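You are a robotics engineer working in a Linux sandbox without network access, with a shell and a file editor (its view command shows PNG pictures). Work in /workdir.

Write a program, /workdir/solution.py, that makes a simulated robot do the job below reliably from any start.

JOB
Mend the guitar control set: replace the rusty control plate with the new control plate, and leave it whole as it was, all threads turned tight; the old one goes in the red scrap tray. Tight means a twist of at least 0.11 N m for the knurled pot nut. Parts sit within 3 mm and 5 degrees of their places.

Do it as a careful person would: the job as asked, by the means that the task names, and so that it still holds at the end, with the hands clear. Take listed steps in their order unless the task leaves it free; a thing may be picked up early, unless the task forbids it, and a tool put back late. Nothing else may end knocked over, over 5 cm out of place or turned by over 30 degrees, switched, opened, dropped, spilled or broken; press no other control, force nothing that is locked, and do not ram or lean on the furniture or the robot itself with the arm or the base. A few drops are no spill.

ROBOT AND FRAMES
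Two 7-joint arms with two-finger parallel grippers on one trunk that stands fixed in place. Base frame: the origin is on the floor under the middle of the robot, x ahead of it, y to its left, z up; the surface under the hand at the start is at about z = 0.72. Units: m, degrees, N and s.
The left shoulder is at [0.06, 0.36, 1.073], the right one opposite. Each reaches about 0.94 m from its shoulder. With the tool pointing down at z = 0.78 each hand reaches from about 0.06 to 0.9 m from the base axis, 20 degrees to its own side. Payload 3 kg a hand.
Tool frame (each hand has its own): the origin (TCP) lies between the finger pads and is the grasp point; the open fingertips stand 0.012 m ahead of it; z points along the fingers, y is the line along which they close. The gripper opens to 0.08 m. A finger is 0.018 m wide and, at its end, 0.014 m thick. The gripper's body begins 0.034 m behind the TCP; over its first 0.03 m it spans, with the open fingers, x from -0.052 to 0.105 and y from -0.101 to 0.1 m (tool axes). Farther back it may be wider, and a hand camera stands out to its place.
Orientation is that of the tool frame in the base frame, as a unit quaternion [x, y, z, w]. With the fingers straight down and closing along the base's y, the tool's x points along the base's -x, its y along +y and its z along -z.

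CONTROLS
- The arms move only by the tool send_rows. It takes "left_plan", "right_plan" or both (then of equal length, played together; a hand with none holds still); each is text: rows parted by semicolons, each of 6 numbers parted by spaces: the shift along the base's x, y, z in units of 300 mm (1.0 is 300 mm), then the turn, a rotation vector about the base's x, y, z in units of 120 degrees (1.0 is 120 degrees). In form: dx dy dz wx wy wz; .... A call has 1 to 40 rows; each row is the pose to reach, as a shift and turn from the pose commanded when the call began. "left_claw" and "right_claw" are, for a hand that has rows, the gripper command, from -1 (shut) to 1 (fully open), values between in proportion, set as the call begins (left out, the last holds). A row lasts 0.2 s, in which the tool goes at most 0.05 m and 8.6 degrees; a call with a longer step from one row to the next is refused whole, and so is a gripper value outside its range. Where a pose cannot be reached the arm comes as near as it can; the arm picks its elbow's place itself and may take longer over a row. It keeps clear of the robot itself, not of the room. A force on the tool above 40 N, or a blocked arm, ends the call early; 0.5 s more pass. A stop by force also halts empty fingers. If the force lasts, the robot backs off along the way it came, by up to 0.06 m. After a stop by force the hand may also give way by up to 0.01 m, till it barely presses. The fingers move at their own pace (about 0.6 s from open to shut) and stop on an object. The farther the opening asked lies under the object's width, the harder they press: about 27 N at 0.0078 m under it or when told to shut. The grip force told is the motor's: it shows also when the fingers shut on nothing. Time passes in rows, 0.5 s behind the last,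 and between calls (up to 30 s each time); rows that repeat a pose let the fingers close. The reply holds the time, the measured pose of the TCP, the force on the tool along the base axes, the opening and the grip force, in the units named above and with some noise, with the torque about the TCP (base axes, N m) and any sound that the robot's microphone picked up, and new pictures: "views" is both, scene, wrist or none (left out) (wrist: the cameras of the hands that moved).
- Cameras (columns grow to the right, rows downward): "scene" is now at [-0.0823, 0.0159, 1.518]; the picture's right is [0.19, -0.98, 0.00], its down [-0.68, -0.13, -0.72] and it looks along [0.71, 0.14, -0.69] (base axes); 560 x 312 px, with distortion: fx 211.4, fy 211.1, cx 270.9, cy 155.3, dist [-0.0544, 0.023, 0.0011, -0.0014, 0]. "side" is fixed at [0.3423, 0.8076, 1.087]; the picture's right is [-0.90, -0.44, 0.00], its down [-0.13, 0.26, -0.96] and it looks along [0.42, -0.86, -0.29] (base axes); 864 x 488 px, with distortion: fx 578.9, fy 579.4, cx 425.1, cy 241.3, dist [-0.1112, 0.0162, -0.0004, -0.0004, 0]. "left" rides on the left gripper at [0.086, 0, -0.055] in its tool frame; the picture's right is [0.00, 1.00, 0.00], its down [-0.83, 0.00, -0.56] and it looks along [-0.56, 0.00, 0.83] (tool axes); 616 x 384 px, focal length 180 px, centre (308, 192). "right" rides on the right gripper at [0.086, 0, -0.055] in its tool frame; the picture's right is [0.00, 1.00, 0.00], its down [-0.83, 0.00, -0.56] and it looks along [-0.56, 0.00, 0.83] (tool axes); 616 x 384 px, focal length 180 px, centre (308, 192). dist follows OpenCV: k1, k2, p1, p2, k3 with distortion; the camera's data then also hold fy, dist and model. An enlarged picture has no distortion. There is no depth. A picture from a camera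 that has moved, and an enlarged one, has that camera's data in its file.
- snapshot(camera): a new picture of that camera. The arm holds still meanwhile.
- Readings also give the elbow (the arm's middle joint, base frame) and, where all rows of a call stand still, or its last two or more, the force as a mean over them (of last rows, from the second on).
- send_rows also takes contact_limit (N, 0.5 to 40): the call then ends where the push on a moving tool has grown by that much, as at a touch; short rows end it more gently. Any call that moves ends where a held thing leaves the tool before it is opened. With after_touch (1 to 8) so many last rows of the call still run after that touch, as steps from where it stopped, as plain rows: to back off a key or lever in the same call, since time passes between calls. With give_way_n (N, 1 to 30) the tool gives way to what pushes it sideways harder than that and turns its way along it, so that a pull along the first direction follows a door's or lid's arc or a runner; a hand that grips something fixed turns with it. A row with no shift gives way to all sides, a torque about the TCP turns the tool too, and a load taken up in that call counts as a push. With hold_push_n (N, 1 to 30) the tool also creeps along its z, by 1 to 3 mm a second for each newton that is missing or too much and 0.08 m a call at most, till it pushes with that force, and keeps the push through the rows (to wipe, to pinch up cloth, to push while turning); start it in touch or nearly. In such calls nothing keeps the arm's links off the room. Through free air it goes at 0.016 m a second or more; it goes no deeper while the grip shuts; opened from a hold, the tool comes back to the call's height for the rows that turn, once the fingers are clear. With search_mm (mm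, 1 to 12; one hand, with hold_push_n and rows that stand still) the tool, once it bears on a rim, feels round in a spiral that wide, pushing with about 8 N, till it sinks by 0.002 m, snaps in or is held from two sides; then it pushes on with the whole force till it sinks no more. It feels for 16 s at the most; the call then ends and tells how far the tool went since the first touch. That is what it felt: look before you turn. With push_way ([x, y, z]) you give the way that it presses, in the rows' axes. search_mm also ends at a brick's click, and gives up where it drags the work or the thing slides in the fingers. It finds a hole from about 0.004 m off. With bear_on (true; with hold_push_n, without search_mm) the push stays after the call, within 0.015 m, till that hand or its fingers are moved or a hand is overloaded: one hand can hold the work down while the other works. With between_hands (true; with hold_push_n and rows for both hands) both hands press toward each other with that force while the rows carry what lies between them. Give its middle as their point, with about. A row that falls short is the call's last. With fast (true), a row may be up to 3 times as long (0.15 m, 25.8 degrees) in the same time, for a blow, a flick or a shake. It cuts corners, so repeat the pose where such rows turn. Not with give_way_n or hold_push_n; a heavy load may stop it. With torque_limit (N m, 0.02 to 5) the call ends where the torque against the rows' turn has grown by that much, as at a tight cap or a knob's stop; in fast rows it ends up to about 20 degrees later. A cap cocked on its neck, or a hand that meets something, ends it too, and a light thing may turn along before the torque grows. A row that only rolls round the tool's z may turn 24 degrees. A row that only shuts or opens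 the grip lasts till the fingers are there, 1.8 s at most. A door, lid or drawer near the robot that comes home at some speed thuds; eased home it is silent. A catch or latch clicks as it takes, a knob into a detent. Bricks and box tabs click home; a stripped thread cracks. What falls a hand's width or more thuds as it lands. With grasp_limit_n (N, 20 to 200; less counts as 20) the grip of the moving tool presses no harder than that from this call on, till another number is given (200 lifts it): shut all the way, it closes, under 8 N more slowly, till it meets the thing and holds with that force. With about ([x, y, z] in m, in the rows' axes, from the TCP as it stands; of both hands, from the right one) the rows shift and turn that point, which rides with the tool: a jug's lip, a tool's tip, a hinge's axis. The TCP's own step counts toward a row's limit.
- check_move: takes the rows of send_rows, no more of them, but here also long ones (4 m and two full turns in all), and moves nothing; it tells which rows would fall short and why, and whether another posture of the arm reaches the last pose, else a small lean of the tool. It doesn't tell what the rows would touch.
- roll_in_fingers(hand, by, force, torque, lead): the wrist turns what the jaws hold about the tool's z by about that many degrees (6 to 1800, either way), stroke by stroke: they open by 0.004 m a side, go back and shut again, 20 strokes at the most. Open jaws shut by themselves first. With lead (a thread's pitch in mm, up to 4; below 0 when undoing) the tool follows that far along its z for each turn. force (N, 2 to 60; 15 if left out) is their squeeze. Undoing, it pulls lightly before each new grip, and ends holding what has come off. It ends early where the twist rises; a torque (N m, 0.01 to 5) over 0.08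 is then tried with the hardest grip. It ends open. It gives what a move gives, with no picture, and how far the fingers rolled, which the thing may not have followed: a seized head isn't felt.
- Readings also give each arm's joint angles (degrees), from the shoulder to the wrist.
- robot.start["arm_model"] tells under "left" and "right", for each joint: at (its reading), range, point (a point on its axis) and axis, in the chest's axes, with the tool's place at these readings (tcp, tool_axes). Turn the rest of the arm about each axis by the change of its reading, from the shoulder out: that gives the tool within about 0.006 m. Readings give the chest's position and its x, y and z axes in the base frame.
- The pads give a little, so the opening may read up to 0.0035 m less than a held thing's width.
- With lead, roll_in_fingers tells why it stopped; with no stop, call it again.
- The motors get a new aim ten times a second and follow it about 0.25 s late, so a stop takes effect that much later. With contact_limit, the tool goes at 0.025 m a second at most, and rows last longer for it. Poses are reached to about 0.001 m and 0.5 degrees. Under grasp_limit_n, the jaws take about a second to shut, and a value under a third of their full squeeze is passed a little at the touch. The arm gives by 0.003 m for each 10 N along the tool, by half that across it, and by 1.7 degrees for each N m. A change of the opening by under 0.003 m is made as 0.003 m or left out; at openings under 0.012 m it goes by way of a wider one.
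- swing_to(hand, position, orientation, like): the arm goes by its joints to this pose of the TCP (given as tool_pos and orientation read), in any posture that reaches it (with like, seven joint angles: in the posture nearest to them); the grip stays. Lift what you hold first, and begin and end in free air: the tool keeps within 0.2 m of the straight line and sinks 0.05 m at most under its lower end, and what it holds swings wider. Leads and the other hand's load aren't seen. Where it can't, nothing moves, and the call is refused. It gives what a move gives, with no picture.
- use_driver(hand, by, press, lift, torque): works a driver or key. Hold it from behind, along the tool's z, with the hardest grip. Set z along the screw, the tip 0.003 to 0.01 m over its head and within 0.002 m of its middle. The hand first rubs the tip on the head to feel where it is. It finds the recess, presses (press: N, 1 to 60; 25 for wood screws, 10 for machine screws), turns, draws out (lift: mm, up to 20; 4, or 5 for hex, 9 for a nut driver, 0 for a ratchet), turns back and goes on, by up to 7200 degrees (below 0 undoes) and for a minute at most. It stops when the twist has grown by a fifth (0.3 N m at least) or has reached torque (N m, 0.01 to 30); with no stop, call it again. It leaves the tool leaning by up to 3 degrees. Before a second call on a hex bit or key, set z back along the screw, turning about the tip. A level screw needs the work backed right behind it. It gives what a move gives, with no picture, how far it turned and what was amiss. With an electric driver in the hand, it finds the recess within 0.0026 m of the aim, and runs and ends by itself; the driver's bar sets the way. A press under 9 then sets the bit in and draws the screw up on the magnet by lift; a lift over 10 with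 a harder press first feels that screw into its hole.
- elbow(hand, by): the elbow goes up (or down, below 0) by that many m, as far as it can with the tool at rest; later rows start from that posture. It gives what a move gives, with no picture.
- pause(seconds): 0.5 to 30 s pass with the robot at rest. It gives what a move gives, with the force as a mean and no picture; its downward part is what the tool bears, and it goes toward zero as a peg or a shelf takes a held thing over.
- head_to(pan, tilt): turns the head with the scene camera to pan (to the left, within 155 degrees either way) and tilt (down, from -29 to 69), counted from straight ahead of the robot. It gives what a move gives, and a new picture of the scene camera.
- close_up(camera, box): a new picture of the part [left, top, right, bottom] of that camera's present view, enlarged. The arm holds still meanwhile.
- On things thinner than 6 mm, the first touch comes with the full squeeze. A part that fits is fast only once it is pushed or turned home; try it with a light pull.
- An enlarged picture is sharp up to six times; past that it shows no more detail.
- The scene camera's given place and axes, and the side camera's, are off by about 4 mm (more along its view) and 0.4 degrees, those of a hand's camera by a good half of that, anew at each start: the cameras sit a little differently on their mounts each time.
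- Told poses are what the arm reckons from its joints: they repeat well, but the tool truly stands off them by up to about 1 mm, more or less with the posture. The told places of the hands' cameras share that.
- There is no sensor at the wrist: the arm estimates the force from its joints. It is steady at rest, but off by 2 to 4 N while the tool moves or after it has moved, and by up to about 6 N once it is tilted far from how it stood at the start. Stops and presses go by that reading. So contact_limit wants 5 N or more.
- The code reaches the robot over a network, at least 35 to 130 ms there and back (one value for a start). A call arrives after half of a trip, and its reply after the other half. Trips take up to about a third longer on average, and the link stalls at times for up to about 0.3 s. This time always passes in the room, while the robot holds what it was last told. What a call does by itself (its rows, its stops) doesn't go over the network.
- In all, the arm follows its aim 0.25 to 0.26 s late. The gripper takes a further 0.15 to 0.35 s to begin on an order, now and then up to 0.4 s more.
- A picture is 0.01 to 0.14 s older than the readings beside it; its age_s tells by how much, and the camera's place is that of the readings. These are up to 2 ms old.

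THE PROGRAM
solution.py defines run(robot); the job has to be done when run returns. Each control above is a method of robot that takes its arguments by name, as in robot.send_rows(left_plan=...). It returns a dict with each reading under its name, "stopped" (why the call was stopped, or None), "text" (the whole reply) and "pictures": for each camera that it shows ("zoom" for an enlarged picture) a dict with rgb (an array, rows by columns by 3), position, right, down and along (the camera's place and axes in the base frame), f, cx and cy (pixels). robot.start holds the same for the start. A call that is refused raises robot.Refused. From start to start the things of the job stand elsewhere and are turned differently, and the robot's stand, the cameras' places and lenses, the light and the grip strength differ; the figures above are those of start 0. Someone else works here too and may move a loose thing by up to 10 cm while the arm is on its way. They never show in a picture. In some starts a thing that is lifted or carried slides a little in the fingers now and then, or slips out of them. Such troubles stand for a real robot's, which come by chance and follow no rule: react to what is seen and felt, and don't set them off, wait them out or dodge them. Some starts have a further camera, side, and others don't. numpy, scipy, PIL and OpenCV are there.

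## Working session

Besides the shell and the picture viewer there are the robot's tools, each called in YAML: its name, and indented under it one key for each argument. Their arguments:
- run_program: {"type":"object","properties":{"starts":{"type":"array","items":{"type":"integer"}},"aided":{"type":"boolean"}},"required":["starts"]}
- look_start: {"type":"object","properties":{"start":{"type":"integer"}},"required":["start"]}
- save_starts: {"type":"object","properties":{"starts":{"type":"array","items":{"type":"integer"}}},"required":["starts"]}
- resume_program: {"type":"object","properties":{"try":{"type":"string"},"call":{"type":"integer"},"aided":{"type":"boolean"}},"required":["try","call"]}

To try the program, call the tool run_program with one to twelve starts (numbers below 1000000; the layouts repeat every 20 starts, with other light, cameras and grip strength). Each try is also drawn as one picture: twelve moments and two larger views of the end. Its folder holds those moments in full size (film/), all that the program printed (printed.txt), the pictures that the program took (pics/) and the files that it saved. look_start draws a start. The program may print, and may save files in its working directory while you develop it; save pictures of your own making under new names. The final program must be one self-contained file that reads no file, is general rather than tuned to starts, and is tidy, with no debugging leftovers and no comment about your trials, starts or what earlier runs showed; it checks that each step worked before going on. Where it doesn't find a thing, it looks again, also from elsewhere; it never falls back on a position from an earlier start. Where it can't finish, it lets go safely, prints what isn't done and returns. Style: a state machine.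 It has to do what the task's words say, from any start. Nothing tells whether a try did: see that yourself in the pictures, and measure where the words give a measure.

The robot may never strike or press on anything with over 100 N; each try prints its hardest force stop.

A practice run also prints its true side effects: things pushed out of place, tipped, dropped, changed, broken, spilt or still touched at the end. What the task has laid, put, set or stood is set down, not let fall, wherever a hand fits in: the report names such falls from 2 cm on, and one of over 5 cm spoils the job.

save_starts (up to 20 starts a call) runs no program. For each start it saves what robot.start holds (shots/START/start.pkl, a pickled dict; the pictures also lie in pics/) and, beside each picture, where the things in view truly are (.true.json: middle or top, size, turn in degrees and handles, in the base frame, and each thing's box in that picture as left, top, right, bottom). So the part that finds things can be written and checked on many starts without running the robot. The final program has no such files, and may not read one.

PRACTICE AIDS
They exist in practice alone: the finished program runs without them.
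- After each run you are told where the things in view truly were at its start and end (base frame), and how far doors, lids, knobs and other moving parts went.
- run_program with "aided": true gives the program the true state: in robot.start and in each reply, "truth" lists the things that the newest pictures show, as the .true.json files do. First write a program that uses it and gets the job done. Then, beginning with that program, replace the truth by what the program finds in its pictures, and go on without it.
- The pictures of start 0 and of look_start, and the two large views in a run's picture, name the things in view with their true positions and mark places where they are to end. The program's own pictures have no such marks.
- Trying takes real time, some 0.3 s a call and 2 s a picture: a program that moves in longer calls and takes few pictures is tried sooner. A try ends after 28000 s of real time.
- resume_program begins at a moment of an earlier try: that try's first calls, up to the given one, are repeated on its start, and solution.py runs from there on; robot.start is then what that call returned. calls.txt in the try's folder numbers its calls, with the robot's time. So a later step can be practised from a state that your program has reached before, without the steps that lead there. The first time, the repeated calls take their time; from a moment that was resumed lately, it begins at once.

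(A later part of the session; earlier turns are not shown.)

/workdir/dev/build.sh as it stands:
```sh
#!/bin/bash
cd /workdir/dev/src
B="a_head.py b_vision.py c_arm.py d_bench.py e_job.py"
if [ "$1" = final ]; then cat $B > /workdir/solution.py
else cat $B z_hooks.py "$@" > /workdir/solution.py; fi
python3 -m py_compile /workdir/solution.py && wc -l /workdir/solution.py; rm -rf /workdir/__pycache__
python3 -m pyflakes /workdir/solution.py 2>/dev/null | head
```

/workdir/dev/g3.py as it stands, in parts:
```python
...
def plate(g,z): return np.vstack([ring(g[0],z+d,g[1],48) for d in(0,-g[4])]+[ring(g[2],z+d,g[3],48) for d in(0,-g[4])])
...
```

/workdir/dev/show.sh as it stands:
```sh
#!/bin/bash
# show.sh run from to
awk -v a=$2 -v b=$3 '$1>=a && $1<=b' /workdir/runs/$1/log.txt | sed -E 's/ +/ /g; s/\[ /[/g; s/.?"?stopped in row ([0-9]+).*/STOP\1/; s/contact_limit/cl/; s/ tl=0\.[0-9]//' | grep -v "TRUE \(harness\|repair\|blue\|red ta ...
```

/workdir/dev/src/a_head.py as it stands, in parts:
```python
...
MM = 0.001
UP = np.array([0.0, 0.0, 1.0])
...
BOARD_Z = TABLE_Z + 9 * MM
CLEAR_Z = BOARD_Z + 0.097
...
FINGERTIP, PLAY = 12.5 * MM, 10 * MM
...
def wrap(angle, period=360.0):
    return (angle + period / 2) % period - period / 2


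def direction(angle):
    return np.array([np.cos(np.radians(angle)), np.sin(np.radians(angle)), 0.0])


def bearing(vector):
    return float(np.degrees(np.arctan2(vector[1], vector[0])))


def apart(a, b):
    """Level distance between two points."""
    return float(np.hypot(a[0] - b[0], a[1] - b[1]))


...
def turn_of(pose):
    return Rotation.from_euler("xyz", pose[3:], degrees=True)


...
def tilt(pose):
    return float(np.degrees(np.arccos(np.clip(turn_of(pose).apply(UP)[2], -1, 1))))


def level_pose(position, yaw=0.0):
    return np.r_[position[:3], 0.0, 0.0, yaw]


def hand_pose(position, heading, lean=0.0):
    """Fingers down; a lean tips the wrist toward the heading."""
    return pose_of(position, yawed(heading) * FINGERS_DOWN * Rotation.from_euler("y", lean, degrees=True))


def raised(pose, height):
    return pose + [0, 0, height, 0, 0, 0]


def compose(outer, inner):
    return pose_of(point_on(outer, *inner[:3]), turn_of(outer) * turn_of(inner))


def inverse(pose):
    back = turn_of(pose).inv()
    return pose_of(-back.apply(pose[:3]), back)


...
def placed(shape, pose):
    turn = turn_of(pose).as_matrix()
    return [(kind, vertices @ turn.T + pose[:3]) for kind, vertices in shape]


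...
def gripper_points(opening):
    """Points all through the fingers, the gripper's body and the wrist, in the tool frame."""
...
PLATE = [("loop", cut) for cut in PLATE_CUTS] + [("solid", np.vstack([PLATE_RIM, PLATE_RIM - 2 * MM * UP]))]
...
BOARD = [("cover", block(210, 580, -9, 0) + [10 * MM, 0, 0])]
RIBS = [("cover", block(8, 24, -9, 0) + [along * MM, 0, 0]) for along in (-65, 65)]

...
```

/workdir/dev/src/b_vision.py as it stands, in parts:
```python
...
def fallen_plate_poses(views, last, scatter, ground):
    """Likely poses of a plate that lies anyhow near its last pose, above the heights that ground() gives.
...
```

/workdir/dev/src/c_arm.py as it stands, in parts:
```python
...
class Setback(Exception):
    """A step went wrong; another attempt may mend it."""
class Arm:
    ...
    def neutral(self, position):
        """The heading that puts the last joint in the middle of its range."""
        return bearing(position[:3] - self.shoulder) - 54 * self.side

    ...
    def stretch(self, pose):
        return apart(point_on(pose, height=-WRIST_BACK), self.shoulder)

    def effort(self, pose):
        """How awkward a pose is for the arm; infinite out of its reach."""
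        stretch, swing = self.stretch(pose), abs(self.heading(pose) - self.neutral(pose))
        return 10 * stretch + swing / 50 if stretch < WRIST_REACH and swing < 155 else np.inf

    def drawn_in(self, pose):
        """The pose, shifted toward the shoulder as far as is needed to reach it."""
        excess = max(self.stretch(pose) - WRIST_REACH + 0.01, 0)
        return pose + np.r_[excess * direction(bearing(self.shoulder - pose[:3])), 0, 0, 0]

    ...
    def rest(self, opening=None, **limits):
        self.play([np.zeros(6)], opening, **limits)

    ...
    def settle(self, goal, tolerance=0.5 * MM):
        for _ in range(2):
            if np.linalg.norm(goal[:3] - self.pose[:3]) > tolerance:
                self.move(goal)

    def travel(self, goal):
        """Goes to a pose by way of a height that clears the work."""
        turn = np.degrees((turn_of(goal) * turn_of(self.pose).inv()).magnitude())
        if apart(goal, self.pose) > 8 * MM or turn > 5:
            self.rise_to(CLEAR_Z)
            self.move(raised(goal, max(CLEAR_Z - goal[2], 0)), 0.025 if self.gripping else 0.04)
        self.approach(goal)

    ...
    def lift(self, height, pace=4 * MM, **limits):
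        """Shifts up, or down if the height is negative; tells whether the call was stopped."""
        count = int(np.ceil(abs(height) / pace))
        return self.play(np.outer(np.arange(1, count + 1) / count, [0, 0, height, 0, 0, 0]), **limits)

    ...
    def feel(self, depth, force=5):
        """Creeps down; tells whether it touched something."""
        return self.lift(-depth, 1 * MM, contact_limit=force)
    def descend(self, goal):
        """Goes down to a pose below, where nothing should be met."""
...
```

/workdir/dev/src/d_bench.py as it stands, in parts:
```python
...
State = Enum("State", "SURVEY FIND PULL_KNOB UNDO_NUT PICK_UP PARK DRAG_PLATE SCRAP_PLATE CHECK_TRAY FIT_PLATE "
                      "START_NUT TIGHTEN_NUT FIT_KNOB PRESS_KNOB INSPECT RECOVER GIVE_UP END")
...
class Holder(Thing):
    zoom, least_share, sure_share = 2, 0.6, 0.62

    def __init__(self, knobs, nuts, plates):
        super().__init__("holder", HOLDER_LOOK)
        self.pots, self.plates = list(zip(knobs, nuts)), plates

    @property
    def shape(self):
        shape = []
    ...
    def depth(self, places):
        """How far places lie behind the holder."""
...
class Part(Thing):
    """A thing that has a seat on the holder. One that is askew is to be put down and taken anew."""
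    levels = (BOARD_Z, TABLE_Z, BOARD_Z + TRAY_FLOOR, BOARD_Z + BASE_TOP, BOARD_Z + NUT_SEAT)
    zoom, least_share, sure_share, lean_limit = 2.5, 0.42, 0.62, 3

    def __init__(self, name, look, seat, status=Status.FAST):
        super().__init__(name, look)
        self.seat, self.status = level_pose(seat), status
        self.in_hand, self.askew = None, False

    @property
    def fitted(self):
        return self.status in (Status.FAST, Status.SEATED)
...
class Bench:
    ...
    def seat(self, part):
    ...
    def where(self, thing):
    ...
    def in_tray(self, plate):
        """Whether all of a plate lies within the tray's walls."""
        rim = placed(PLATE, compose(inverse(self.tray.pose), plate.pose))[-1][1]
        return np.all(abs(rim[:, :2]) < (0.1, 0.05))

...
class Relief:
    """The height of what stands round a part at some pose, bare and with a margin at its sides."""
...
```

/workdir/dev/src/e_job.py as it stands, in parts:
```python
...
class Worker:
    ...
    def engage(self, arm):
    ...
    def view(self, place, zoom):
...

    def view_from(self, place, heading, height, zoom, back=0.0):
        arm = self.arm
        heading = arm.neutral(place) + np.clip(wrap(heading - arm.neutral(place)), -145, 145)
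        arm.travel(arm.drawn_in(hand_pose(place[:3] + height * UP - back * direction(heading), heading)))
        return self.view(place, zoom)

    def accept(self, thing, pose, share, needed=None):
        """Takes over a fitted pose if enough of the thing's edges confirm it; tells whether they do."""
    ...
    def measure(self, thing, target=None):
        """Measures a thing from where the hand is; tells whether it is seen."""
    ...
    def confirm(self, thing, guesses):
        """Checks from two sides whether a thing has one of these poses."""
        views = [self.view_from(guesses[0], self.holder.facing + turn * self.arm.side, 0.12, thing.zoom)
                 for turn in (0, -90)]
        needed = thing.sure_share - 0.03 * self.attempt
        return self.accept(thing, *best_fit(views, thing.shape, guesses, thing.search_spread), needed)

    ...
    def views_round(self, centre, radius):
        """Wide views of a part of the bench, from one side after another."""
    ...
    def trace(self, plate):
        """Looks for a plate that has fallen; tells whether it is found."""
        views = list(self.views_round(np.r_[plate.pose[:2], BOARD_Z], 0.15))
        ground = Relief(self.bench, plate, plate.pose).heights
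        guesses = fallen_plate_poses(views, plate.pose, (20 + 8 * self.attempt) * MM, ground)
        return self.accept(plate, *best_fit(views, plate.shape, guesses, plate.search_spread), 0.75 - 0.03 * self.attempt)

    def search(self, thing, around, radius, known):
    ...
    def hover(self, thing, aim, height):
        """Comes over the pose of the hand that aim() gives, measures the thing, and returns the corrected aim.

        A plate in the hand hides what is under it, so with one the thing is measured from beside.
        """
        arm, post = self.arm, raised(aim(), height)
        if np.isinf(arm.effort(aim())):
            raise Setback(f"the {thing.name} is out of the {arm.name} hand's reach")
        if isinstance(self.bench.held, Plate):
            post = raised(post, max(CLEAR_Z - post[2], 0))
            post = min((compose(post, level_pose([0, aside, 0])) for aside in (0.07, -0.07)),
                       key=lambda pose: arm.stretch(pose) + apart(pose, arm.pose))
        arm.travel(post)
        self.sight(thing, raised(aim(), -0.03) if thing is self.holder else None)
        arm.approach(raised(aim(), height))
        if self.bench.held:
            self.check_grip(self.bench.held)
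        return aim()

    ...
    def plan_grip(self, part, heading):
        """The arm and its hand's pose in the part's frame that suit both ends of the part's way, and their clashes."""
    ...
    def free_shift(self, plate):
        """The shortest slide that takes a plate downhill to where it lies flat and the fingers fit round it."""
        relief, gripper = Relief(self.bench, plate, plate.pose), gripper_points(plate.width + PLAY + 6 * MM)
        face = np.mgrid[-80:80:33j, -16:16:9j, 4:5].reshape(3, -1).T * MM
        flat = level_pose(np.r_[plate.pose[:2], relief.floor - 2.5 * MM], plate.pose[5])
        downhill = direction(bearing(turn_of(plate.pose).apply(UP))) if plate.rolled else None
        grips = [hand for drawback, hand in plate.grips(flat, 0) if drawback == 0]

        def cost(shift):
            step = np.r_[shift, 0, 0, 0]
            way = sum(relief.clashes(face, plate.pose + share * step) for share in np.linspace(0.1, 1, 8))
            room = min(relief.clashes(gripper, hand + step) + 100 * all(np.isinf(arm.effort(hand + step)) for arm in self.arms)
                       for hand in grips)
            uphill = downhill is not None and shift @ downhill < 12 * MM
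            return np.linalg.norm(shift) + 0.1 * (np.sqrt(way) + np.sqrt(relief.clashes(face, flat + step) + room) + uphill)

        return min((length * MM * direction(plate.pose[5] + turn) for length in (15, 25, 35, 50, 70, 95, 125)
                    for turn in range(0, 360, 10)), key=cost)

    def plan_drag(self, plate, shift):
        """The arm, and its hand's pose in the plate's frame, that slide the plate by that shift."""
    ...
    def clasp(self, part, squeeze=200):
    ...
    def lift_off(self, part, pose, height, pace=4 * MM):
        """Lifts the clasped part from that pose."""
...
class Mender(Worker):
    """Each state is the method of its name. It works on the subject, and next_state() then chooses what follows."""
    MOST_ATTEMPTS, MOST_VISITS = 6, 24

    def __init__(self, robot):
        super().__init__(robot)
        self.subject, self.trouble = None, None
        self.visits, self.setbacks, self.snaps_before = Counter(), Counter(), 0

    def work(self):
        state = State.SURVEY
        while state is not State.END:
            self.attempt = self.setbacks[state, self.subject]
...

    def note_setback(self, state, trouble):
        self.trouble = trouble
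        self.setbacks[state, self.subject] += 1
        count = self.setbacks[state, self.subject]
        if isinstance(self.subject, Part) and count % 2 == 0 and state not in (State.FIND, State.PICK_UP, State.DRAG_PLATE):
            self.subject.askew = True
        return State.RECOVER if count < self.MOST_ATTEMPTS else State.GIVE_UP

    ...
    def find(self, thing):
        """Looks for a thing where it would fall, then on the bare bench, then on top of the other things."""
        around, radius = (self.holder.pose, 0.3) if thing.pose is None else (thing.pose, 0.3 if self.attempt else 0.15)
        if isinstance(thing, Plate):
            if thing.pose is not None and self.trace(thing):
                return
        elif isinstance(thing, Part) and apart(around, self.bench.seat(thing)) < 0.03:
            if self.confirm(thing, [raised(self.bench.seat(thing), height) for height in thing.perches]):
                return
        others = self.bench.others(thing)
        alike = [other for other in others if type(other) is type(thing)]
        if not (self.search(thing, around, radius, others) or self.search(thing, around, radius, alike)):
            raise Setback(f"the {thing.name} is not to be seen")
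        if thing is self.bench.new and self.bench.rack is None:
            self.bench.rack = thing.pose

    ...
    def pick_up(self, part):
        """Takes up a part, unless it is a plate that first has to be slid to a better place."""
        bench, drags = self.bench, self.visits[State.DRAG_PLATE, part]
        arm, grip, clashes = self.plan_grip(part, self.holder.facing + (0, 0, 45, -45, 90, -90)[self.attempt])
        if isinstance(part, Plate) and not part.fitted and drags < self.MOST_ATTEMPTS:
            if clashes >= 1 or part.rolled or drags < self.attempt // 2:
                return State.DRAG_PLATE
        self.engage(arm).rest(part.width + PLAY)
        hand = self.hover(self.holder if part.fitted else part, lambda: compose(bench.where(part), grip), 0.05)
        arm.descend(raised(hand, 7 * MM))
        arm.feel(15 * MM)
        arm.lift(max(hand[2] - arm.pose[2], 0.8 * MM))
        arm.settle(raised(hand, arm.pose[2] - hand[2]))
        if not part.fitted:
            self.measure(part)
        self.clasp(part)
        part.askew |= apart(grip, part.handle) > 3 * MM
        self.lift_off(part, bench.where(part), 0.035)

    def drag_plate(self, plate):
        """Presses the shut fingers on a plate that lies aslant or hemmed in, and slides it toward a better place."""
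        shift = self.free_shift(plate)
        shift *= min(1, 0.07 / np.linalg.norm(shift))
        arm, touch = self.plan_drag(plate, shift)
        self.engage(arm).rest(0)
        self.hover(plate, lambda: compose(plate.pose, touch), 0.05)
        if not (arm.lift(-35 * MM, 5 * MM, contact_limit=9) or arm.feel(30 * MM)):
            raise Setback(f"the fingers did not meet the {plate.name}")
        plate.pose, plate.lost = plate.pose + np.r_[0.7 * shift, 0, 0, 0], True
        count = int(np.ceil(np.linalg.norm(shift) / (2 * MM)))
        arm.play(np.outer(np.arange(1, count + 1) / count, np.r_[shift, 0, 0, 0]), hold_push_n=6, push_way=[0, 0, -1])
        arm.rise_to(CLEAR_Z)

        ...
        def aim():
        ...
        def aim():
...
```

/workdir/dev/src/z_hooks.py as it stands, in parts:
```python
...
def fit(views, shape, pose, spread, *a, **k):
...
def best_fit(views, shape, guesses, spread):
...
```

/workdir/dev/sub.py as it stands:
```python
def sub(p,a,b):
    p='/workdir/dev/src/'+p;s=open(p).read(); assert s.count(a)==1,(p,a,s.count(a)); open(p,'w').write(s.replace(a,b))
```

```bash
cd /workdir/dev; cat > /tmp/ed.py <<'EOF'
import sys; sys.path.insert(0,'/workdir/dev')
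from sub import sub
sub('a_head.py','for along in (-65, 65)]','for along in (-55, 55)]')
sub('e_job.py', '''    def view_from(self, place, heading, height, zoom, back=0.0):
        arm = self.arm
        heading = arm.neutral(place) + np.clip(wrap(heading - arm.neutral(place)), -145, 145)
        arm.travel(arm.drawn_in(hand_pose(place[:3] + height * UP - back * direction(heading), heading)))
        return self.view(place, zoom)
''', '''    def lookout(self, pose):
        """Where the hand looks from instead of that pose: a plate in it hides what is below, so beside it then."""
        if not isinstance(self.bench.held, Plate):
            return pose
        sides = [compose(raised(pose, max(CLEAR_Z - pose[2], 0)), level_pose([0, way, 0])) for way in (0.09, -0.09)]
        return min(sides, key=lambda side: 2 * self.holder.depth(side) + apart(side, self.arm.pose))

    def view_from(self, place, heading, height, zoom, back=0.0):
        arm = self.arm
        heading = arm.neutral(place) + np.clip(wrap(heading - arm.neutral(place)), -145, 145)
        arm.travel(arm.drawn_in(self.lookout(hand_pose(place[:3] + height * UP - back * direction(heading), heading))))
        return self.view(place, zoom)
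''')
sub('e_job.py', '''        """Comes over the pose of the hand that aim() gives, measures the thing, and returns the corrected aim.

        A plate in the hand hides what is under it, so with one the thing is measured from beside.
        """
        arm, post = self.arm, raised(aim(), height)
        if np.isinf(arm.effort(aim())):
            raise Setback(f"the {thing.name} is out of the {arm.name} hand's reach")
        if isinstance(self.bench.held, Plate):
            post = raised(post, max(CLEAR_Z - post[2], 0))
            post = min((compose(post, level_pose([0, aside, 0])) for aside in (0.07, -0.07)),
                       key=lambda pose: arm.stretch(pose) + apart(pose, arm.pose))
        arm.travel(post)
''', '''        """Comes over the pose of the hand that aim() gives, measures the thing, and returns the corrected aim."""
        arm = self.arm
        if np.isinf(arm.effort(aim())):
            raise Setback(f"the {thing.name} is out of the {arm.name} hand's reach")
        arm.travel(arm.drawn_in(self.lookout(raised(aim(), height))))
''')
sub('e_job.py', '''        needed = thing.sure_share - 0.03 * self.attempt''', '''        needed = thing.sure_share - 0.02 * self.attempt''')
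sub('e_job.py', '''        elif isinstance(thing, Part) and apart(around, self.bench.seat(thing)) < 0.03:
            if self.confirm(thing, [raised(self.bench.seat(thing), height) for height in thing.perches]):
                return
''', '''        elif thing is self.holder:
            if self.confirm(thing, [compose(around, level_pose([along * MM, 0, 0])) for along in (0, -8, 8)]):
                return
        elif isinstance(thing, Part) and apart(around, self.bench.seat(thing)) < 0.03:
            if self.confirm(thing, [raised(self.bench.seat(thing), height) for height in thing.perches]):
                return
''')
sub('e_job.py', '''        if isinstance(self.subject, Part) and count % 2 == 0 and state not in (State.FIND, State.PICK_UP, State.DRAG_PLATE):
            self.subject.askew = True
''', '''        at_holder = isinstance(self.subject, Part) and state not in self.OFF_THE_HOLDER
        if at_holder and count % 2 == 0:
            self.subject.askew = self.holder.lost = True
''')
sub('e_job.py', '''    MOST_ATTEMPTS, MOST_VISITS = 6, 24
''', '''    MOST_ATTEMPTS, MOST_VISITS = 6, 24
    OFF_THE_HOLDER = (State.FIND, State.PICK_UP, State.PARK, State.DRAG_PLATE, State.SCRAP_PLATE, State.CHECK_TRAY)
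''')
sub('e_job.py', '''    def note_setback(self, state, trouble):
''', '''    def note_setback(self, state, trouble):
        """Counts the setback. After every second one at the holder, the grip and the holder's place are doubted."""
''')
sub('e_job.py', '''        bench, drags = self.bench, self.visits[State.DRAG_PLATE, part]
        arm, grip, clashes = self.plan_grip(part, self.holder.facing + (0, 0, 45, -45, 90, -90)[self.attempt])
        if isinstance(part, Plate) and not part.fitted and drags < self.MOST_ATTEMPTS:
            if clashes >= 1 or part.rolled or drags < self.attempt // 2:
                return State.DRAG_PLATE
        self.engage(arm).rest(part.width + PLAY)
        hand = self.hover(self.holder if part.fitted else part, lambda: compose(bench.where(part), grip), 0.05)
        arm.descend(raised(hand, 7 * MM))
        arm.feel(15 * MM)
        arm.lift(max(hand[2] - arm.pose[2], 0.8 * MM))
        arm.settle(raised(hand, arm.pose[2] - hand[2]))
        if not part.fitted:
            self.measure(part)
        self.clasp(part)
        part.askew |= apart(grip, part.handle) > 3 * MM
        self.lift_off(part, bench.where(part), 0.035)
''', '''        arm, grip, clashes = self.plan_grip(part, self.holder.facing + (0, 0, 45, -45, 90, -90)[self.attempt])
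        loose_plate = isinstance(part, Plate) and not part.fitted
        if loose_plate and (clashes >= 1 or part.rolled or part.hemmed_in):
            return State.DRAG_PLATE
        self.engage(arm).rest(part.width + PLAY)
        hand = self.hover(self.holder if part.fitted else part, lambda: compose(self.bench.where(part), grip), 0.05)
        part.hemmed_in = True
        arm.descend(raised(hand, 7 * MM))
        arm.feel(15 * MM)
        if arm.pose[2] < hand[2] or not loose_plate:
            arm.lift(max(hand[2] - arm.pose[2], 0.8 * MM))
            arm.settle(raised(hand, arm.pose[2] - hand[2]))
        if not part.fitted:
            self.measure(part)
        self.clasp(part)
        part.hemmed_in, part.askew = False, apart(grip, part.handle) > 3 * MM
        self.lift_off(part, self.bench.where(part), 0.035)
        return None
''')
sub('e_job.py', '''        plate.pose, plate.lost = plate.pose + np.r_[0.7 * shift, 0, 0, 0], True''', '''        plate.pose, plate.lost, plate.hemmed_in = plate.pose + np.r_[0.7 * shift, 0, 0, 0], True, False''')
sub('d_bench.py', '''    """A thing that has a seat on the holder. One that is askew is to be put down and taken anew."""''',
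'''    """A thing that has a seat on the holder.

    One that is askew is to be put down and taken anew; one that is hemmed in has kept the fingers from gripping it.
    """''')
sub('d_bench.py', '''        self.in_hand, self.askew = None, False''', '''        self.in_hand, self.askew, self.hemmed_in = None, False, False''')
sub('d_bench.py', '''        rim = placed(PLATE, compose(inverse(self.tray.pose), plate.pose))[-1][1]
        return np.all(abs(rim[:, :2]) < (0.1, 0.05))''', '''        place = compose(inverse(self.tray.pose), plate.pose)
        return place[2] < 12 * MM and np.all(abs(placed(PLATE, place)[-1][1][:, :2]) < (0.1, 0.05))''')
sub('d_bench.py', 'zoom, least_share, sure_share = 2, 0.6, 0.62', 'zoom, least_share, sure_share = 2, 0.55, 0.62')
EOF
python3 /tmp/ed.py; ./build.sh x5.py
```

```text
1556 /workdir/solution.py
```

run_program:
  starts: [106,107,112,113,114,115]
  aided: true

```text
start 106: the program ran to its end; ended at 1296 s after 634 calls; force stops 1, the hardest at 40 N; side effects: none; picture: runs/034_start106/film.png
truly, at the start (base frame, m): new control plate middle [0.695, 0.215, 0.739], turned -90.0 degrees; knurled pot nut middle [0.735, 0.016, 0.775], turned -90.0 degrees; knurled control knob middle [0.735, 0.016, 0.79], turned -90.0 degrees; knurled pot nut middle [0.735, -0.038, 0.775], turned -90.0 degrees; knurled control knob middle [0.735, -0.038, 0.79], turned -90.0 degrees; rusty control plate middle [0.735, 0.02, 0.771], turned -90.0 degrees; scrap tray top [0.745, -0.18, 0.733], turned -90.0 degrees; harness holder middle [0.735, 0.02, 0.761], turned -90.0 degrees; red scrap tray middle [0.745, -0.18, 0.74], turned -90.0 degrees; repair parts board middle [0.745, 0.02, 0.729], turned -90.0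 degrees
truly, at the end (base frame, m): new control plate middle [0.734, 0.02, 0.771], turned -90.0 degrees; knurled pot nut middle [0.57, 0.054, 0.723], turned 67.0 degrees; knurled control knob middle [0.58, -0.02, 0.73], turned -89.0 degrees; knurled pot nut middle [0.606, -0.102, 0.723], turned 65.0 degrees; knurled control knob middle [0.615, -0.023, 0.73], turned -78.0 degrees; rusty control plate middle [0.709, -0.167, 0.734], turned -178.0 degrees; scrap tray top [0.707, -0.167, 0.733], turned -88.0 degrees
DROP 231 scrap_plate rusty plate
 drag 242 [ 742.  -115.1  738.9   38.2   -1.7  179.6]
 drag 256 [ 699.2 -121.1  739.5   44.    -1.5  182.1]
 drag 271 [ 683.7 -128.6  742.    55.8   -2.1  183.6]
 drag 285 [ 676.8 -101.2  728.    -0.3   -0.1  179.3]
! 305 pick_up the right hand was stopped on its way
 drag 307 [ 630.9 -100.4  728.     0.5    4.9  178.9]
DROP 335 scrap_plate rusty plate
! 358 scrap_plate the scrap tray is not where it was
DROP 364 find rusty plate
 drag 380 [ 715.5  -91.3  734.4  -22.2   -0.8 -180.5]
 drag 395 [ 657.   -92.   728.7   -2.5   -0.1 -182.8]
DROP 467 fit_plate new plate
 drag 477 [658.2  76.1 728.8   1.6  -0.1 -90.1]
 drag 491 [629.9  75.  725.8  10.9  -1.3 -87.6]
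DROP 522 fit_plate new plate
 drag 532 [676.5  19.4 734.3  19.4  -0.7 -89.4]
 drag 547 [646.8  68.5 729.1   1.1   0.  -91.4]
 drag 561 [629.1  78.8 726.5  17.2  -0.9 -88.5]
DROP 594 fit_plate new plate
PLATE FITTED
calls 634 t 1295.7 cpu 148

start 107: the program ran to its end; ended at 691 s after 394 calls; force stops 0; side effects: none; picture: runs/034_start107/film.png
truly, at the start (base frame, m): new control plate middle [0.695, 0.265, 0.739], turned -90.0 degrees; knurled control knob middle [0.735, 0.066, 0.79], turned -90.0 degrees; knurled control knob middle [0.735, 0.012, 0.79], turned -90.0 degrees; rusty control plate middle [0.735, 0.07, 0.771], turned -90.0 degrees; scrap tray top [0.745, -0.13, 0.733], turned -90.0 degrees; red scrap tray middle [0.745, -0.13, 0.74], turned -90.0 degrees; harness holder middle [0.735, 0.07, 0.761], turned -90.0 degrees; repair parts board middle [0.745, 0.07, 0.729], turned -90.0 degrees; blue flannel middle [0.88, -0.351, 0.737], its own corners [[0.85, -0.278, 0.721], [0.806, -0.379, 0.722], [0.903, -0.447, 0.727], [0.954, -0.271, 0.723]], 30% lying open
truly, at the end (base frame, m): new control plate middle [0.736, 0.069, 0.771], turned -91.0 degrees; knurled pot nut middle [0.577, 0.015, 0.723], turned 113.0 degrees; knurled control knob middle [0.622, 0.071, 0.73], turned -108.0 degrees; knurled pot nut middle [0.615, -0.057, 0.723], turned 112.0 degrees; knurled control knob middle [0.613, 0.027, 0.73], turned -112.0 degrees; rusty control plate middle [0.745, -0.131, 0.734], turned -180.0 degrees; scrap tray top [0.745, -0.13, 0.733], turned -90.0 degrees
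! 252 pick_up the new plate is not in the fingers
DROP 277 fit_plate new plate
DROP 301 fit_plate new plate
DROP 324 fit_plate new plate
! 349 fit_plate the left hand was stopped on its way
PLATE FITTED
calls 394 t 690.9 cpu 46

start 112: the program ran to its end; ended at 1608 s after 758 calls; force stops 1, the hardest at 40 N; side effects: rusty control plate was let fall 4 cm into its place; picture: runs/034_start112/film.png
truly, at the start (base frame, m): new control plate middle [0.595, 0.165, 0.739], turned -90.0 degrees; knurled pot nut middle [0.635, -0.034, 0.775], turned -90.0 degrees; knurled control knob middle [0.635, -0.034, 0.79], turned -90.0 degrees; knurled pot nut middle [0.635, -0.088, 0.775], turned -90.0 degrees; knurled control knob middle [0.635, -0.088, 0.79], turned -90.0 degrees; rusty control plate middle [0.635, -0.03, 0.771], turned -90.0 degrees; scrap tray top [0.645, -0.23, 0.733], turned -90.0 degrees; red scrap tray middle [0.645, -0.23, 0.74], turned -90.0 degrees; blue flannel middle [0.78, -0.451, 0.737], its own corners [[0.75, -0.378, 0.721], [0.706, -0.478, 0.722], [0.803, -0.547, 0.727], [0.854, -0.371, 0.723]], 30% lying open; harness holder middle [0.635, -0.03, 0.761], turned -90.0 degrees; repair parts board middle [0.645, -0.03, 0.729], turned -90.0 degrees
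truly, at the end (base frame, m): new control plate middle [0.634, -0.032, 0.771], turned -91.0 degrees; knurled pot nut middle [0.483, 0.026, 0.723], turned 67.0 degrees; knurled control knob middle [0.478, -0.075, 0.73], turned -58.0 degrees; knurled pot nut middle [0.513, -0.156, 0.723], turned 66.0 degrees; knurled control knob middle [0.512, -0.072, 0.73], turned -90.0 degrees; rusty control plate middle [0.644, -0.227, 0.734], turned 179.0 degrees; scrap tray top [0.645, -0.23, 0.733], turned -90.0 degrees; red scrap tray middle [0.645, -0.23, 0.74], turned -90.0 degrees; blue flannel middle [0.78, -0.451, 0.737], its own corners [[0.75, -0.378, 0.721], [0.706, -0.478, 0.722], [0.803, -0.547, 0.727], [0.854, -0.371, 0.723]], 30% lying open
! 202 park the middle nut is not where it was
DROP 225 scrap_plate rusty plate
DROP 269 fit_plate new plate
DROP 295 fit_plate new plate
 drag 305 [562.7 -30.  729.6  -3.1  -0.2 -90.3]
 drag 321 [557.3  -5.9 729.5  -1.9   0.1 -91.6]
 drag 335 [532.9  24.5 727.5  23.5  -1.4 -87.7]
 drag 350 [519.7  52.9 720.6   2.3   0.2 -89.6]
 drag 364 [515.6  81.  720.5  -0.8  -0.  -90.9]
 drag 379 [514.3 108.4 720.7  -0.9  -0.1 -91.1]
 drag 394 [506.4 118.1 720.4   2.3   0.3 -90.4]
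DROP 423 fit_plate new plate
 drag 433 [577.  -30.6 734.7  13.7  -1.2 -91.3]
 drag 450 [576.7 -30.1 730.   -2.8   0.1 -92.6]
 drag 466 [569.2 -20.9 729.5  -0.9  -0.  -92.1]
 drag 480 [559.2  -2.9 729.6  -0.8  -0.1 -93.1]
 drag 495 [552.2   6.6 729.3   1.1  -0.4 -94. ]
 drag 509 [537.3  21.9 729.   16.9   0.5 -91.3]
 drag 524 [512.7  34.3 720.5   1.   -0.1 -91.1]
 drag 539 [514.2  39.7 720.9   0.3  -0.2 -90.7]
 drag 554 [514.6  44.6 720.7   0.    0.  -91.1]
 drag 569 [510.5  76.6 721.1   0.   -0.  -90.4]
 drag 583 [508.5 104.7 720.5   0.2   0.2 -88.8]
 drag 626 [572.2 -76.1 730.9  -4.2   0.6 -92.4]
 drag 643 [565.9 -79.4 729.8  -4.1  -0.1 -92.8]
 drag 658 [559.9 -83.9 729.5  -1.5   0.1 -91.8]
 drag 673 [557.5 -87.1 729.3  -1.6   0.3 -91.5]
 drag 688 [555.  -87.1 728.6  -2.   -0.2 -91.2]
PLATE FITTED
calls 758 t 1608.3 cpu 209

start 113: the program ran to its end; ended at 701 s after 382 calls; force stops 0; side effects: none; picture: runs/034_start113/film.png
truly, at the start (base frame, m): new control plate middle [0.645, 0.265, 0.739], turned -90.0 degrees; knurled pot nut middle [0.685, 0.066, 0.775], turned -90.0 degrees; knurled control knob middle [0.685, 0.066, 0.79], turned -90.0 degrees; knurled pot nut middle [0.685, 0.012, 0.775], turned -90.0 degrees; knurled control knob middle [0.685, 0.012, 0.79], turned -90.0 degrees; rusty control plate middle [0.685, 0.07, 0.771], turned -90.0 degrees; scrap tray top [0.695, -0.13, 0.733], turned -90.0 degrees; red scrap tray middle [0.695, -0.13, 0.74], turned -90.0 degrees; harness holder middle [0.685, 0.07, 0.761], turned -90.0 degrees; repair parts board middle [0.695, 0.07, 0.729], turned -90.0 degrees; blue flannel middle [0.83, -0.351, 0.737], its own corners [[0.8, -0.278, 0.721], [0.756, -0.379, 0.722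], [0.853, -0.447, 0.727], [0.904, -0.271, 0.723]], 30% lying open
truly, at the end (base frame, m): new control plate middle [0.685, 0.07, 0.771], turned -90.0 degrees; knurled pot nut middle [0.561, 0.14, 0.723], turned 111.0 degrees; knurled control knob middle [0.527, 0.019, 0.73], turned -63.0 degrees; knurled pot nut middle [0.562, -0.057, 0.723], turned 112.0 degrees; knurled control knob middle [0.566, 0.04, 0.73], turned -90.0 degrees; rusty control plate middle [0.695, -0.129, 0.734], turned -180.0 degrees; scrap tray top [0.695, -0.13, 0.733], turned -90.0 degrees
DROP 259 fit_plate new plate
 drag 269 [603.6 106.7 729.3  -1.6   0.1 -90.3]
 drag 283 [585.1 163.1 728.6   7.4   0.2 -90. ]
DROP 315 park new plate
! 317 park the new plate met nothing to rest on
DROP 345 fit_plate new plate
PLATE FITTED
calls 382 t 701.2 cpu 48

start 114: the program ran to its end; ended at 622 s after 351 calls; force stops 0; side effects: none; picture: runs/034_start114/film.png
truly, at the start (base frame, m): new control plate middle [0.545, 0.215, 0.739], turned -90.0 degrees; knurled pot nut middle [0.585, 0.016, 0.775], turned -90.0 degrees; knurled control knob middle [0.585, 0.016, 0.79], turned -90.0 degrees; knurled pot nut middle [0.585, -0.038, 0.775], turned -90.0 degrees; knurled control knob middle [0.585, -0.038, 0.79], turned -90.0 degrees; rusty control plate middle [0.585, 0.02, 0.771], turned -90.0 degrees; scrap tray top [0.595, -0.18, 0.733], turned -90.0 degrees; red scrap tray middle [0.595, -0.18, 0.74], turned -90.0 degrees; harness holder middle [0.585, 0.02, 0.761], turned -90.0 degrees; repair parts board middle [0.595, 0.02, 0.729], turned -90.0 degrees; blue flannel middle [0.73, -0.401, 0.737], its own corners [[0.7, -0.328, 0.721], [0.656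, -0.429, 0.722], [0.753, -0.497, 0.727], [0.804, -0.321, 0.723]], 30% lying open; repair leaflet middle [0.846, -0.014, 0.853], turned -95.0 degrees
truly, at the end (base frame, m): new control plate middle [0.585, 0.02, 0.771], turned -90.0 degrees; knurled pot nut middle [0.463, 0.022, 0.723], turned 44.0 degrees; knurled control knob middle [0.429, -0.024, 0.73], turned -90.0 degrees; knurled pot nut middle [0.462, -0.106, 0.723], turned 64.0 degrees; knurled control knob middle [0.407, 0.049, 0.73], turned -85.0 degrees; rusty control plate middle [0.591, -0.18, 0.734], turned 180.0 degrees; scrap tray top [0.595, -0.18, 0.733], turned -90.0 degrees; blue flannel middle [0.73, -0.401, 0.737], its own corners [[0.7, -0.328, 0.721], [0.656, -0.429, 0.722], [0.753, -0.497, 0.727], [0.804, -0.321, 0.723]], 30% lying open; red scrap tray middle [0.595, -0.18, 0.74], turned -90.0 degrees
DROP 198 scrap_plate rusty plate
DROP 257 fit_plate new plate
DROP 284 fit_plate new plate
DROP 309 fit_plate new plate
PLATE FITTED
calls 351 t 622.4 cpu 38

start 115: the program ran to its end; ended at 1712 s after 773 calls; force stops 0; side effects: none; picture: runs/034_start115/film.png
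truly, at the start (base frame, m): new control plate middle [0.695, 0.165, 0.739], turned -90.0 degrees; knurled pot nut middle [0.735, -0.034, 0.775], turned -90.0 degrees; knurled control knob middle [0.735, -0.034, 0.79], turned -90.0 degrees; knurled pot nut middle [0.735, -0.088, 0.775], turned -90.0 degrees; knurled control knob middle [0.735, -0.088, 0.79], turned -90.0 degrees; rusty control plate middle [0.735, -0.03, 0.771], turned -90.0 degrees; scrap tray top [0.745, -0.23, 0.733], turned -90.0 degrees; harness holder middle [0.735, -0.03, 0.761], turned -90.0 degrees; repair parts board middle [0.745, -0.03, 0.729], turned -90.0 degrees; red scrap tray middle [0.745, -0.23, 0.74], turned -90.0 degrees
truly, at the end (base frame, m): new control plate middle [0.733, -0.033, 0.771], turned -90.0 degrees; knurled pot nut middle [0.584, 0.008, 0.723], turned 67.0 degrees; knurled control knob middle [0.579, -0.065, 0.73], turned -91.0 degrees; knurled pot nut middle [0.599, -0.156, 0.723], turned 67.0 degrees; knurled control knob middle [0.615, -0.073, 0.73], turned -91.0 degrees; rusty control plate middle [0.693, -0.226, 0.734], turned 178.0 degrees; scrap tray top [0.694, -0.226, 0.733], turned -92.0 degrees; red scrap tray middle [0.694, -0.226, 0.74], turned -92.0 degrees
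DROP 204 scrap_plate rusty plate
 drag 215 [ 742.8 -170.3  740.4   42.5   -1.4  179.3]
 drag 231 [ 738.8 -178.4  743.3   62.4   -2.3  180.8]
 drag 246 [ 725.1 -161.5  731.    14.1   -0.4  176.9]
! 250 drag_plate the rusty plate is not where it was
 drag 258 [ 725.2 -161.7  728.9    3.2   -0.1  176.8]
! 277 pick_up the right hand was stopped on its way
 drag 279 [ 668.4 -148.4  728.7   -1.6   -0.3  174.6]
! 298 pick_up the right hand was stopped on its way
 drag 300 [ 644.4 -150.2  729.3    0.2    5.1  174.4]
DROP 325 scrap_plate rusty plate
! 341 pick_up the right hand was stopped on its way
 drag 343 [ 706.6 -142.7  728.7   -1.2    0.1  179.8]
! 364 pick_up the right hand was stopped on its way
 drag 366 [ 640.6 -153.6  729.5   -0.8    4.5  180.4]
DROP 391 scrap_plate rusty plate
 drag 401 [ 667.8 -146.1  728.7    0.3   -0.4 -179.5]
! 421 pick_up the right hand was stopped on its way
 drag 423 [ 642.6 -151.3  729.1    2.     4.1 -179.3]
! 451 scrap_plate the scrap tray is not where it was
DROP 499 fit_plate new plate
 drag 509 [653.    8.4 728.8   0.2   0.5 -89.9]
 drag 523 [624.9  43.2 725.2  10.6  -0.5 -87.5]
 drag 538 [606.5  47.3 720.1  -0.8   0.1 -83.7]
DROP 593 fit_plate new plate
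 drag 603 [667.  -28.5 729.   -0.4   0.2 -90.1]
 drag 617 [646.5  10.1 729.7  -0.3   0.3 -90.3]
 drag 631 [630.3  29.9 726.5  23.9  -0.9 -87.6]
 drag 646 [609.7  77.8 720.8  -1.9   0.1 -87.5]
DROP 673 fit_plate new plate
 drag 683 [639.7  -4.2 729.3  -0.5   0.2 -86.4]
 drag 698 [648.   41.9 729.4  -0.8   0.2 -87.7]
 drag 712 [633.3  36.9 726.8  25.8  -1.  -87.5]
 drag 727 [614.4  80.7 720.4  -1.4   0.3 -88.1]
PLATE FITTED
calls 773 t 1711.5 cpu 208
```

```bash
cd /workdir/dev; g(){ ./show.sh $1 $2 $3 170 | grep -B1 -A0 "hold_push\|TRUE red scrap" | grep -v "^--\|fit \|TRUE [nrk][eun][wsu]" | cut -d' ' -f2,4- | sed "s/{'hold_push_n': 6, 'push_way': \[0, 0, -1\]}/PUSH/; s/ w=0.0 g=[0-9.]*//; s/Mz=.*//" | grep "PUSH\|scrap"; echo; }; g 034_start112 430 700; g 034_start115 204 450; ./show.sh 034_start112 598 626 150 | grep "SETBACK\|==\|TRUE new\|STOP" | cut -d' ' -f2,4-
```

```text
442 r 35 [-43.8 54.6 0. 0. 0. 0. ] PUSH -> [574.6 -28.6 745.9] h=178.8 tl=14.9 F=[-1.3, 1.1, -0.1] 
458 l 35 [-42.5 55.6 0. 0. 0. 0. ] PUSH -> [535.9 23.3 740.3] h=-2.9 tl=15.3 F=[1.3, -1.1, 6.3] 
473 l 35 [-32.8 61.9 0. 0. 0. 0. ] PUSH -> [535.9 39.9 741.1] h=-1.9 F=[0.0, 1.0, 3.8] 
487 l 35 [-42. 56. 0. 0. 0. 0.] PUSH -> [519.4 50.4 732.2] h=-3.4 F=[5.1, -4.5, 5.3] 
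502 l 25 [-29.4 40.5 0. 0. 0. 0. ] PUSH -> [522. 46.1 739.6] h=-3.9 F=[1.6, 0.6, 3.0] 
516 l 25 [-42.7 26. 0. 0. 0. 0. ] PUSH -> [495.1 47.2 734.5] h=-46.4 F=[2.9, 0.5, 4.9] 
531 l 8 [2.9 14.7 0. 0. 0. 0. ] PUSH -> [516. 47.7 734.7] h=-91.3 F=[-0.9, -0.6, 6.7] 
546 l 8 [0.2 15. 0. 0. 0. 0. ] PUSH -> [514.8 53.4 734.7] h=-45.9 F=[0.9, -1.3, 5.7] 
561 l 35 [-10.8 69.2 0. 0. 0. 0. ] PUSH -> [504.1 112.5 734.9] h=-46.2 F=[1.2, -2.3, 4.6] 
576 l 35 [-11.7 69. 0. 0. 0. 0. ] PUSH -> [499.3 145.2 734.9] h=-90.2 F=[-0.2, -1.1, 6.2] 
590 l 35 [-13.6 68.7 0. 0. 0. 0. ] PUSH -> [495.1 172.1 734.7] h=-88.7 F=[1.7, -2.8, 6.9] 
635 r 13 [-22.2 -11.6 0. 0. 0. 0. ] PUSH -> [548.5 -111.9 743.8] h=-2.4 F=[4.3, 3.0, 7.2] 
650 r 13 [-19.9 -15.1 0. 0. 0. 0. ] PUSH -> [547.9 -93.1 744.3] h=-2.6 F=[2.2, 2.9, 4.9] 
665 r 8 [-10. -11.2 0. 0. 0. 0. ] PUSH -> [550.8 -94.4 744. ] h=-1.7 F=[0.9, 2.1, 3.7] 
680 r 8 [-14.8 -2.2 0. 0. 0. 0. ] PUSH -> [544.5 -89.1 744. ] h=-1.1 F=[3.9, 0.1, 5.8] 
695 r 8 [-13.1 -7.2 0. 0. 0. 0. ] PUSH -> [544.2 -93.1 743.8] h=-1.3 F=[2.2, 3.9, 7.0] 

223 r 35 [-68.8 13. 0. 0. 0. 0. ] PUSH -> [674.6 -154.1 743.3] h=88.3 tl=15.2 F=[0.7, -1.3, 8.5] 
227 TRUE red scrap tray [0.744, -0.234, 0.74] -91.0 0
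238 r 36 [-69.1 11.2 0. 0. 0. 0. ] PUSH -> [621.5 -169.9 761.2] h=90.7 tl=15.0 F=[2.5, -1.3, 3.6] 
242 TRUE red scrap tray [0.69, -0.228, 0.74] -90.0 0
265 r 35 [-68.2 15.9 0. 0. 0. 0. ] PUSH -> [657.8 -145.7 743.8] h=86.9 F=[2.6, -1.1, 6.7] 
286 r 18 [-34.9 -2.8 0. 0. 0. 0. ] PUSH -> [634. -151.7 743.8] h=84.8 F=[3.0, -0.8, 5.2] 
304 TRUE red scrap tray [0.692, -0.228, 0.74] -91.0 0
307 r 35 [-69.7 6.8 0. 0. 0. 0. ] PUSH -> [575. -143.7 740.2] h=84.3 F=[2.1, -0.6, 3.6] 
350 r 35 [-69. -11.9 0. 0. 0. 0. ] PUSH -> [612.7 -154. 742.5] h=45.0 F=[0.2, 0.7, 4.5] 
370 TRUE red scrap tray [0.693, -0.228, 0.74] -91.0 0
373 r 35 [-70. -0.5 0. 0. 0. 0. ] PUSH -> [570.6 -155. 739.8] h=90.2 F=[0.9, -0.1, 4.9] 
408 r 18 [-34.4 -6.4 0. 0. 0. 0. ] PUSH -> [634.2 -153.3 743.8] h=45.6 F=[1.3, 2.2, 5.4] 
412 TRUE red scrap tray [0.693, -0.228, 0.74] -92.0 0
427 TRUE red scrap tray [0.694, -0.227, 0.74] -92.0 0
430 r 35 [-70. -0.9 0. 0. 0. 0. ] PUSH -> [573.1 -152.2 740. ] h=90.5 F=[2.1, 0.1, 6.2] 

598 == pick_up new plate
606 l 15 [0. 0. -15. 0. 0. 0.] {'cl': 5} -> [501.9 137.4 732.3] h=-88.5 w=42.8 g=0.0 F=[0.7, 1.2, 1.3] Mz=-0.16 STOP6
609 == fit_plate new plate
610 TRUE new control plate [0.502, 0.141, 0.756] -89.0 0
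613 TRUE new control plate [0.543, -0.03, 0.822] -91.0 1
614 l 6 [90.6 -1.1 -1.3 0.1 0.2 0.2] {'cl': 12} -> [589. -34.2 831.7] h=-90.5 w=0.0 g=22.8 F=[-0.1, 2.2, -1.1] Mz=-0.09 [STOP3
614 !! SETBACK fit_plate the left hand was stopped on its way
614 == recover new plate
616 == find holder
618 TRUE new control plate [0.572, -0.076, 0.73] -93.0 0
620 == find new plate
626 == pick_up new plate
626 == drag_plate new plate
```

```bash
cd /workdir/dev; cat > /tmp/ed.py <<'EOF'
import sys; sys.path.insert(0,'/workdir/dev')
from sub import sub
sub('e_job.py', '''        """The shortest slide that takes a plate downhill to where it lies flat and the fingers fit round it."""
        relief, gripper = Relief(self.bench, plate, plate.pose), gripper_points(plate.width + PLAY + 6 * MM)
        face = np.mgrid[-80:80:33j, -16:16:9j, 4:5].reshape(3, -1).T * MM
        flat = level_pose(np.r_[plate.pose[:2], relief.floor - 2.5 * MM], plate.pose[5])
        downhill = direction(bearing(turn_of(plate.pose).apply(UP))) if plate.rolled else None
        grips = [hand for drawback, hand in plate.grips(flat, 0) if drawback == 0]

        def cost(shift):
            step = np.r_[shift, 0, 0, 0]
            way = sum(relief.clashes(face, plate.pose + share * step) for share in np.linspace(0.1, 1, 8))
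            room = min(relief.clashes(gripper, hand + step) + 100 * all(np.isinf(arm.effort(hand + step)) for arm in self.arms)
                       for hand in grips)
            uphill = downhill is not None and shift @ downhill < 12 * MM
            return np.linalg.norm(shift) + 0.1 * (np.sqrt(way) + np.sqrt(relief.clashes(face, flat + step) + room) + uphill)
''', '''        """The shortest slide that takes a plate downhill to where it lies flat and the fingers fit round it."""
        downhill = direction(bearing(turn_of(plate.pose).apply(UP)))
        if tilt(plate.pose) > 30:
            return 20 * MM * downhill
        relief, gripper = Relief(self.bench, plate, plate.pose), gripper_points(plate.width + PLAY + 6 * MM)
        face = np.mgrid[-80:80:33j, -16:16:9j, 4:5].reshape(3, -1).T * MM
        flat = level_pose(np.r_[plate.pose[:2], relief.floor - 2.5 * MM], plate.pose[5])
        grips = [hand for drawback, hand in plate.grips(flat, 0) if drawback == 0]

        def hindrance(hand):
            return relief.clashes(gripper, hand) + 100 * all(np.isinf(arm.effort(hand)) for arm in self.arms)

        def cost(shift):
            step = np.r_[shift, 0, 0, 0]
            on_the_way = sum(relief.clashes(face, plate.pose + share * step) for share in np.linspace(0.1, 1, 8))
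            at_the_end = relief.clashes(face, flat + step) + min(hindrance(hand + step) for hand in grips)
            uphill = plate.rolled and shift @ downhill < 12 * MM
            return np.linalg.norm(shift) + 0.1 * (np.sqrt(on_the_way) + np.sqrt(at_the_end) + uphill)
''')
sub('e_job.py', '''        """Looks for a plate that has fallen; tells whether it is found."""
        views = list(self.views_round(np.r_[plate.pose[:2], BOARD_Z], 0.15))
        ground = Relief(self.bench, plate, plate.pose).heights
        guesses = fallen_plate_poses(views, plate.pose, (20 + 8 * self.attempt) * MM, ground)
        return self.accept(plate, *best_fit(views, plate.shape, guesses, plate.search_spread), 0.75 - 0.03 * self.attempt)
''', '''        """Looks for a plate that has fallen, and at the tray that it may have nudged; tells whether it is found."""
        views, tray = list(self.views_round(np.r_[plate.pose[:2], BOARD_Z], 0.15)), self.bench.tray
        if apart(tray.pose, plate.pose) < 0.15:
            self.accept(tray, *fit(views, tray.shape, tray.pose, tray.spread), tray.sure_share)
        ground = Relief(self.bench, plate, plate.pose).heights
        guesses = fallen_plate_poses(views, plate.pose, (20 + 8 * self.attempt) * MM, ground)
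        needed = 0.75 - 0.03 * self.attempt
        return self.accept(plate, *best_fit(views, plate.shape, guesses, plate.search_spread), needed)
''')
sub('e_job.py','hold_push_n=6, push_way','hold_push_n=9, push_way')
EOF
python3 /tmp/ed.py; ./build.sh x3.py
```

```text
1552 /workdir/solution.py
```

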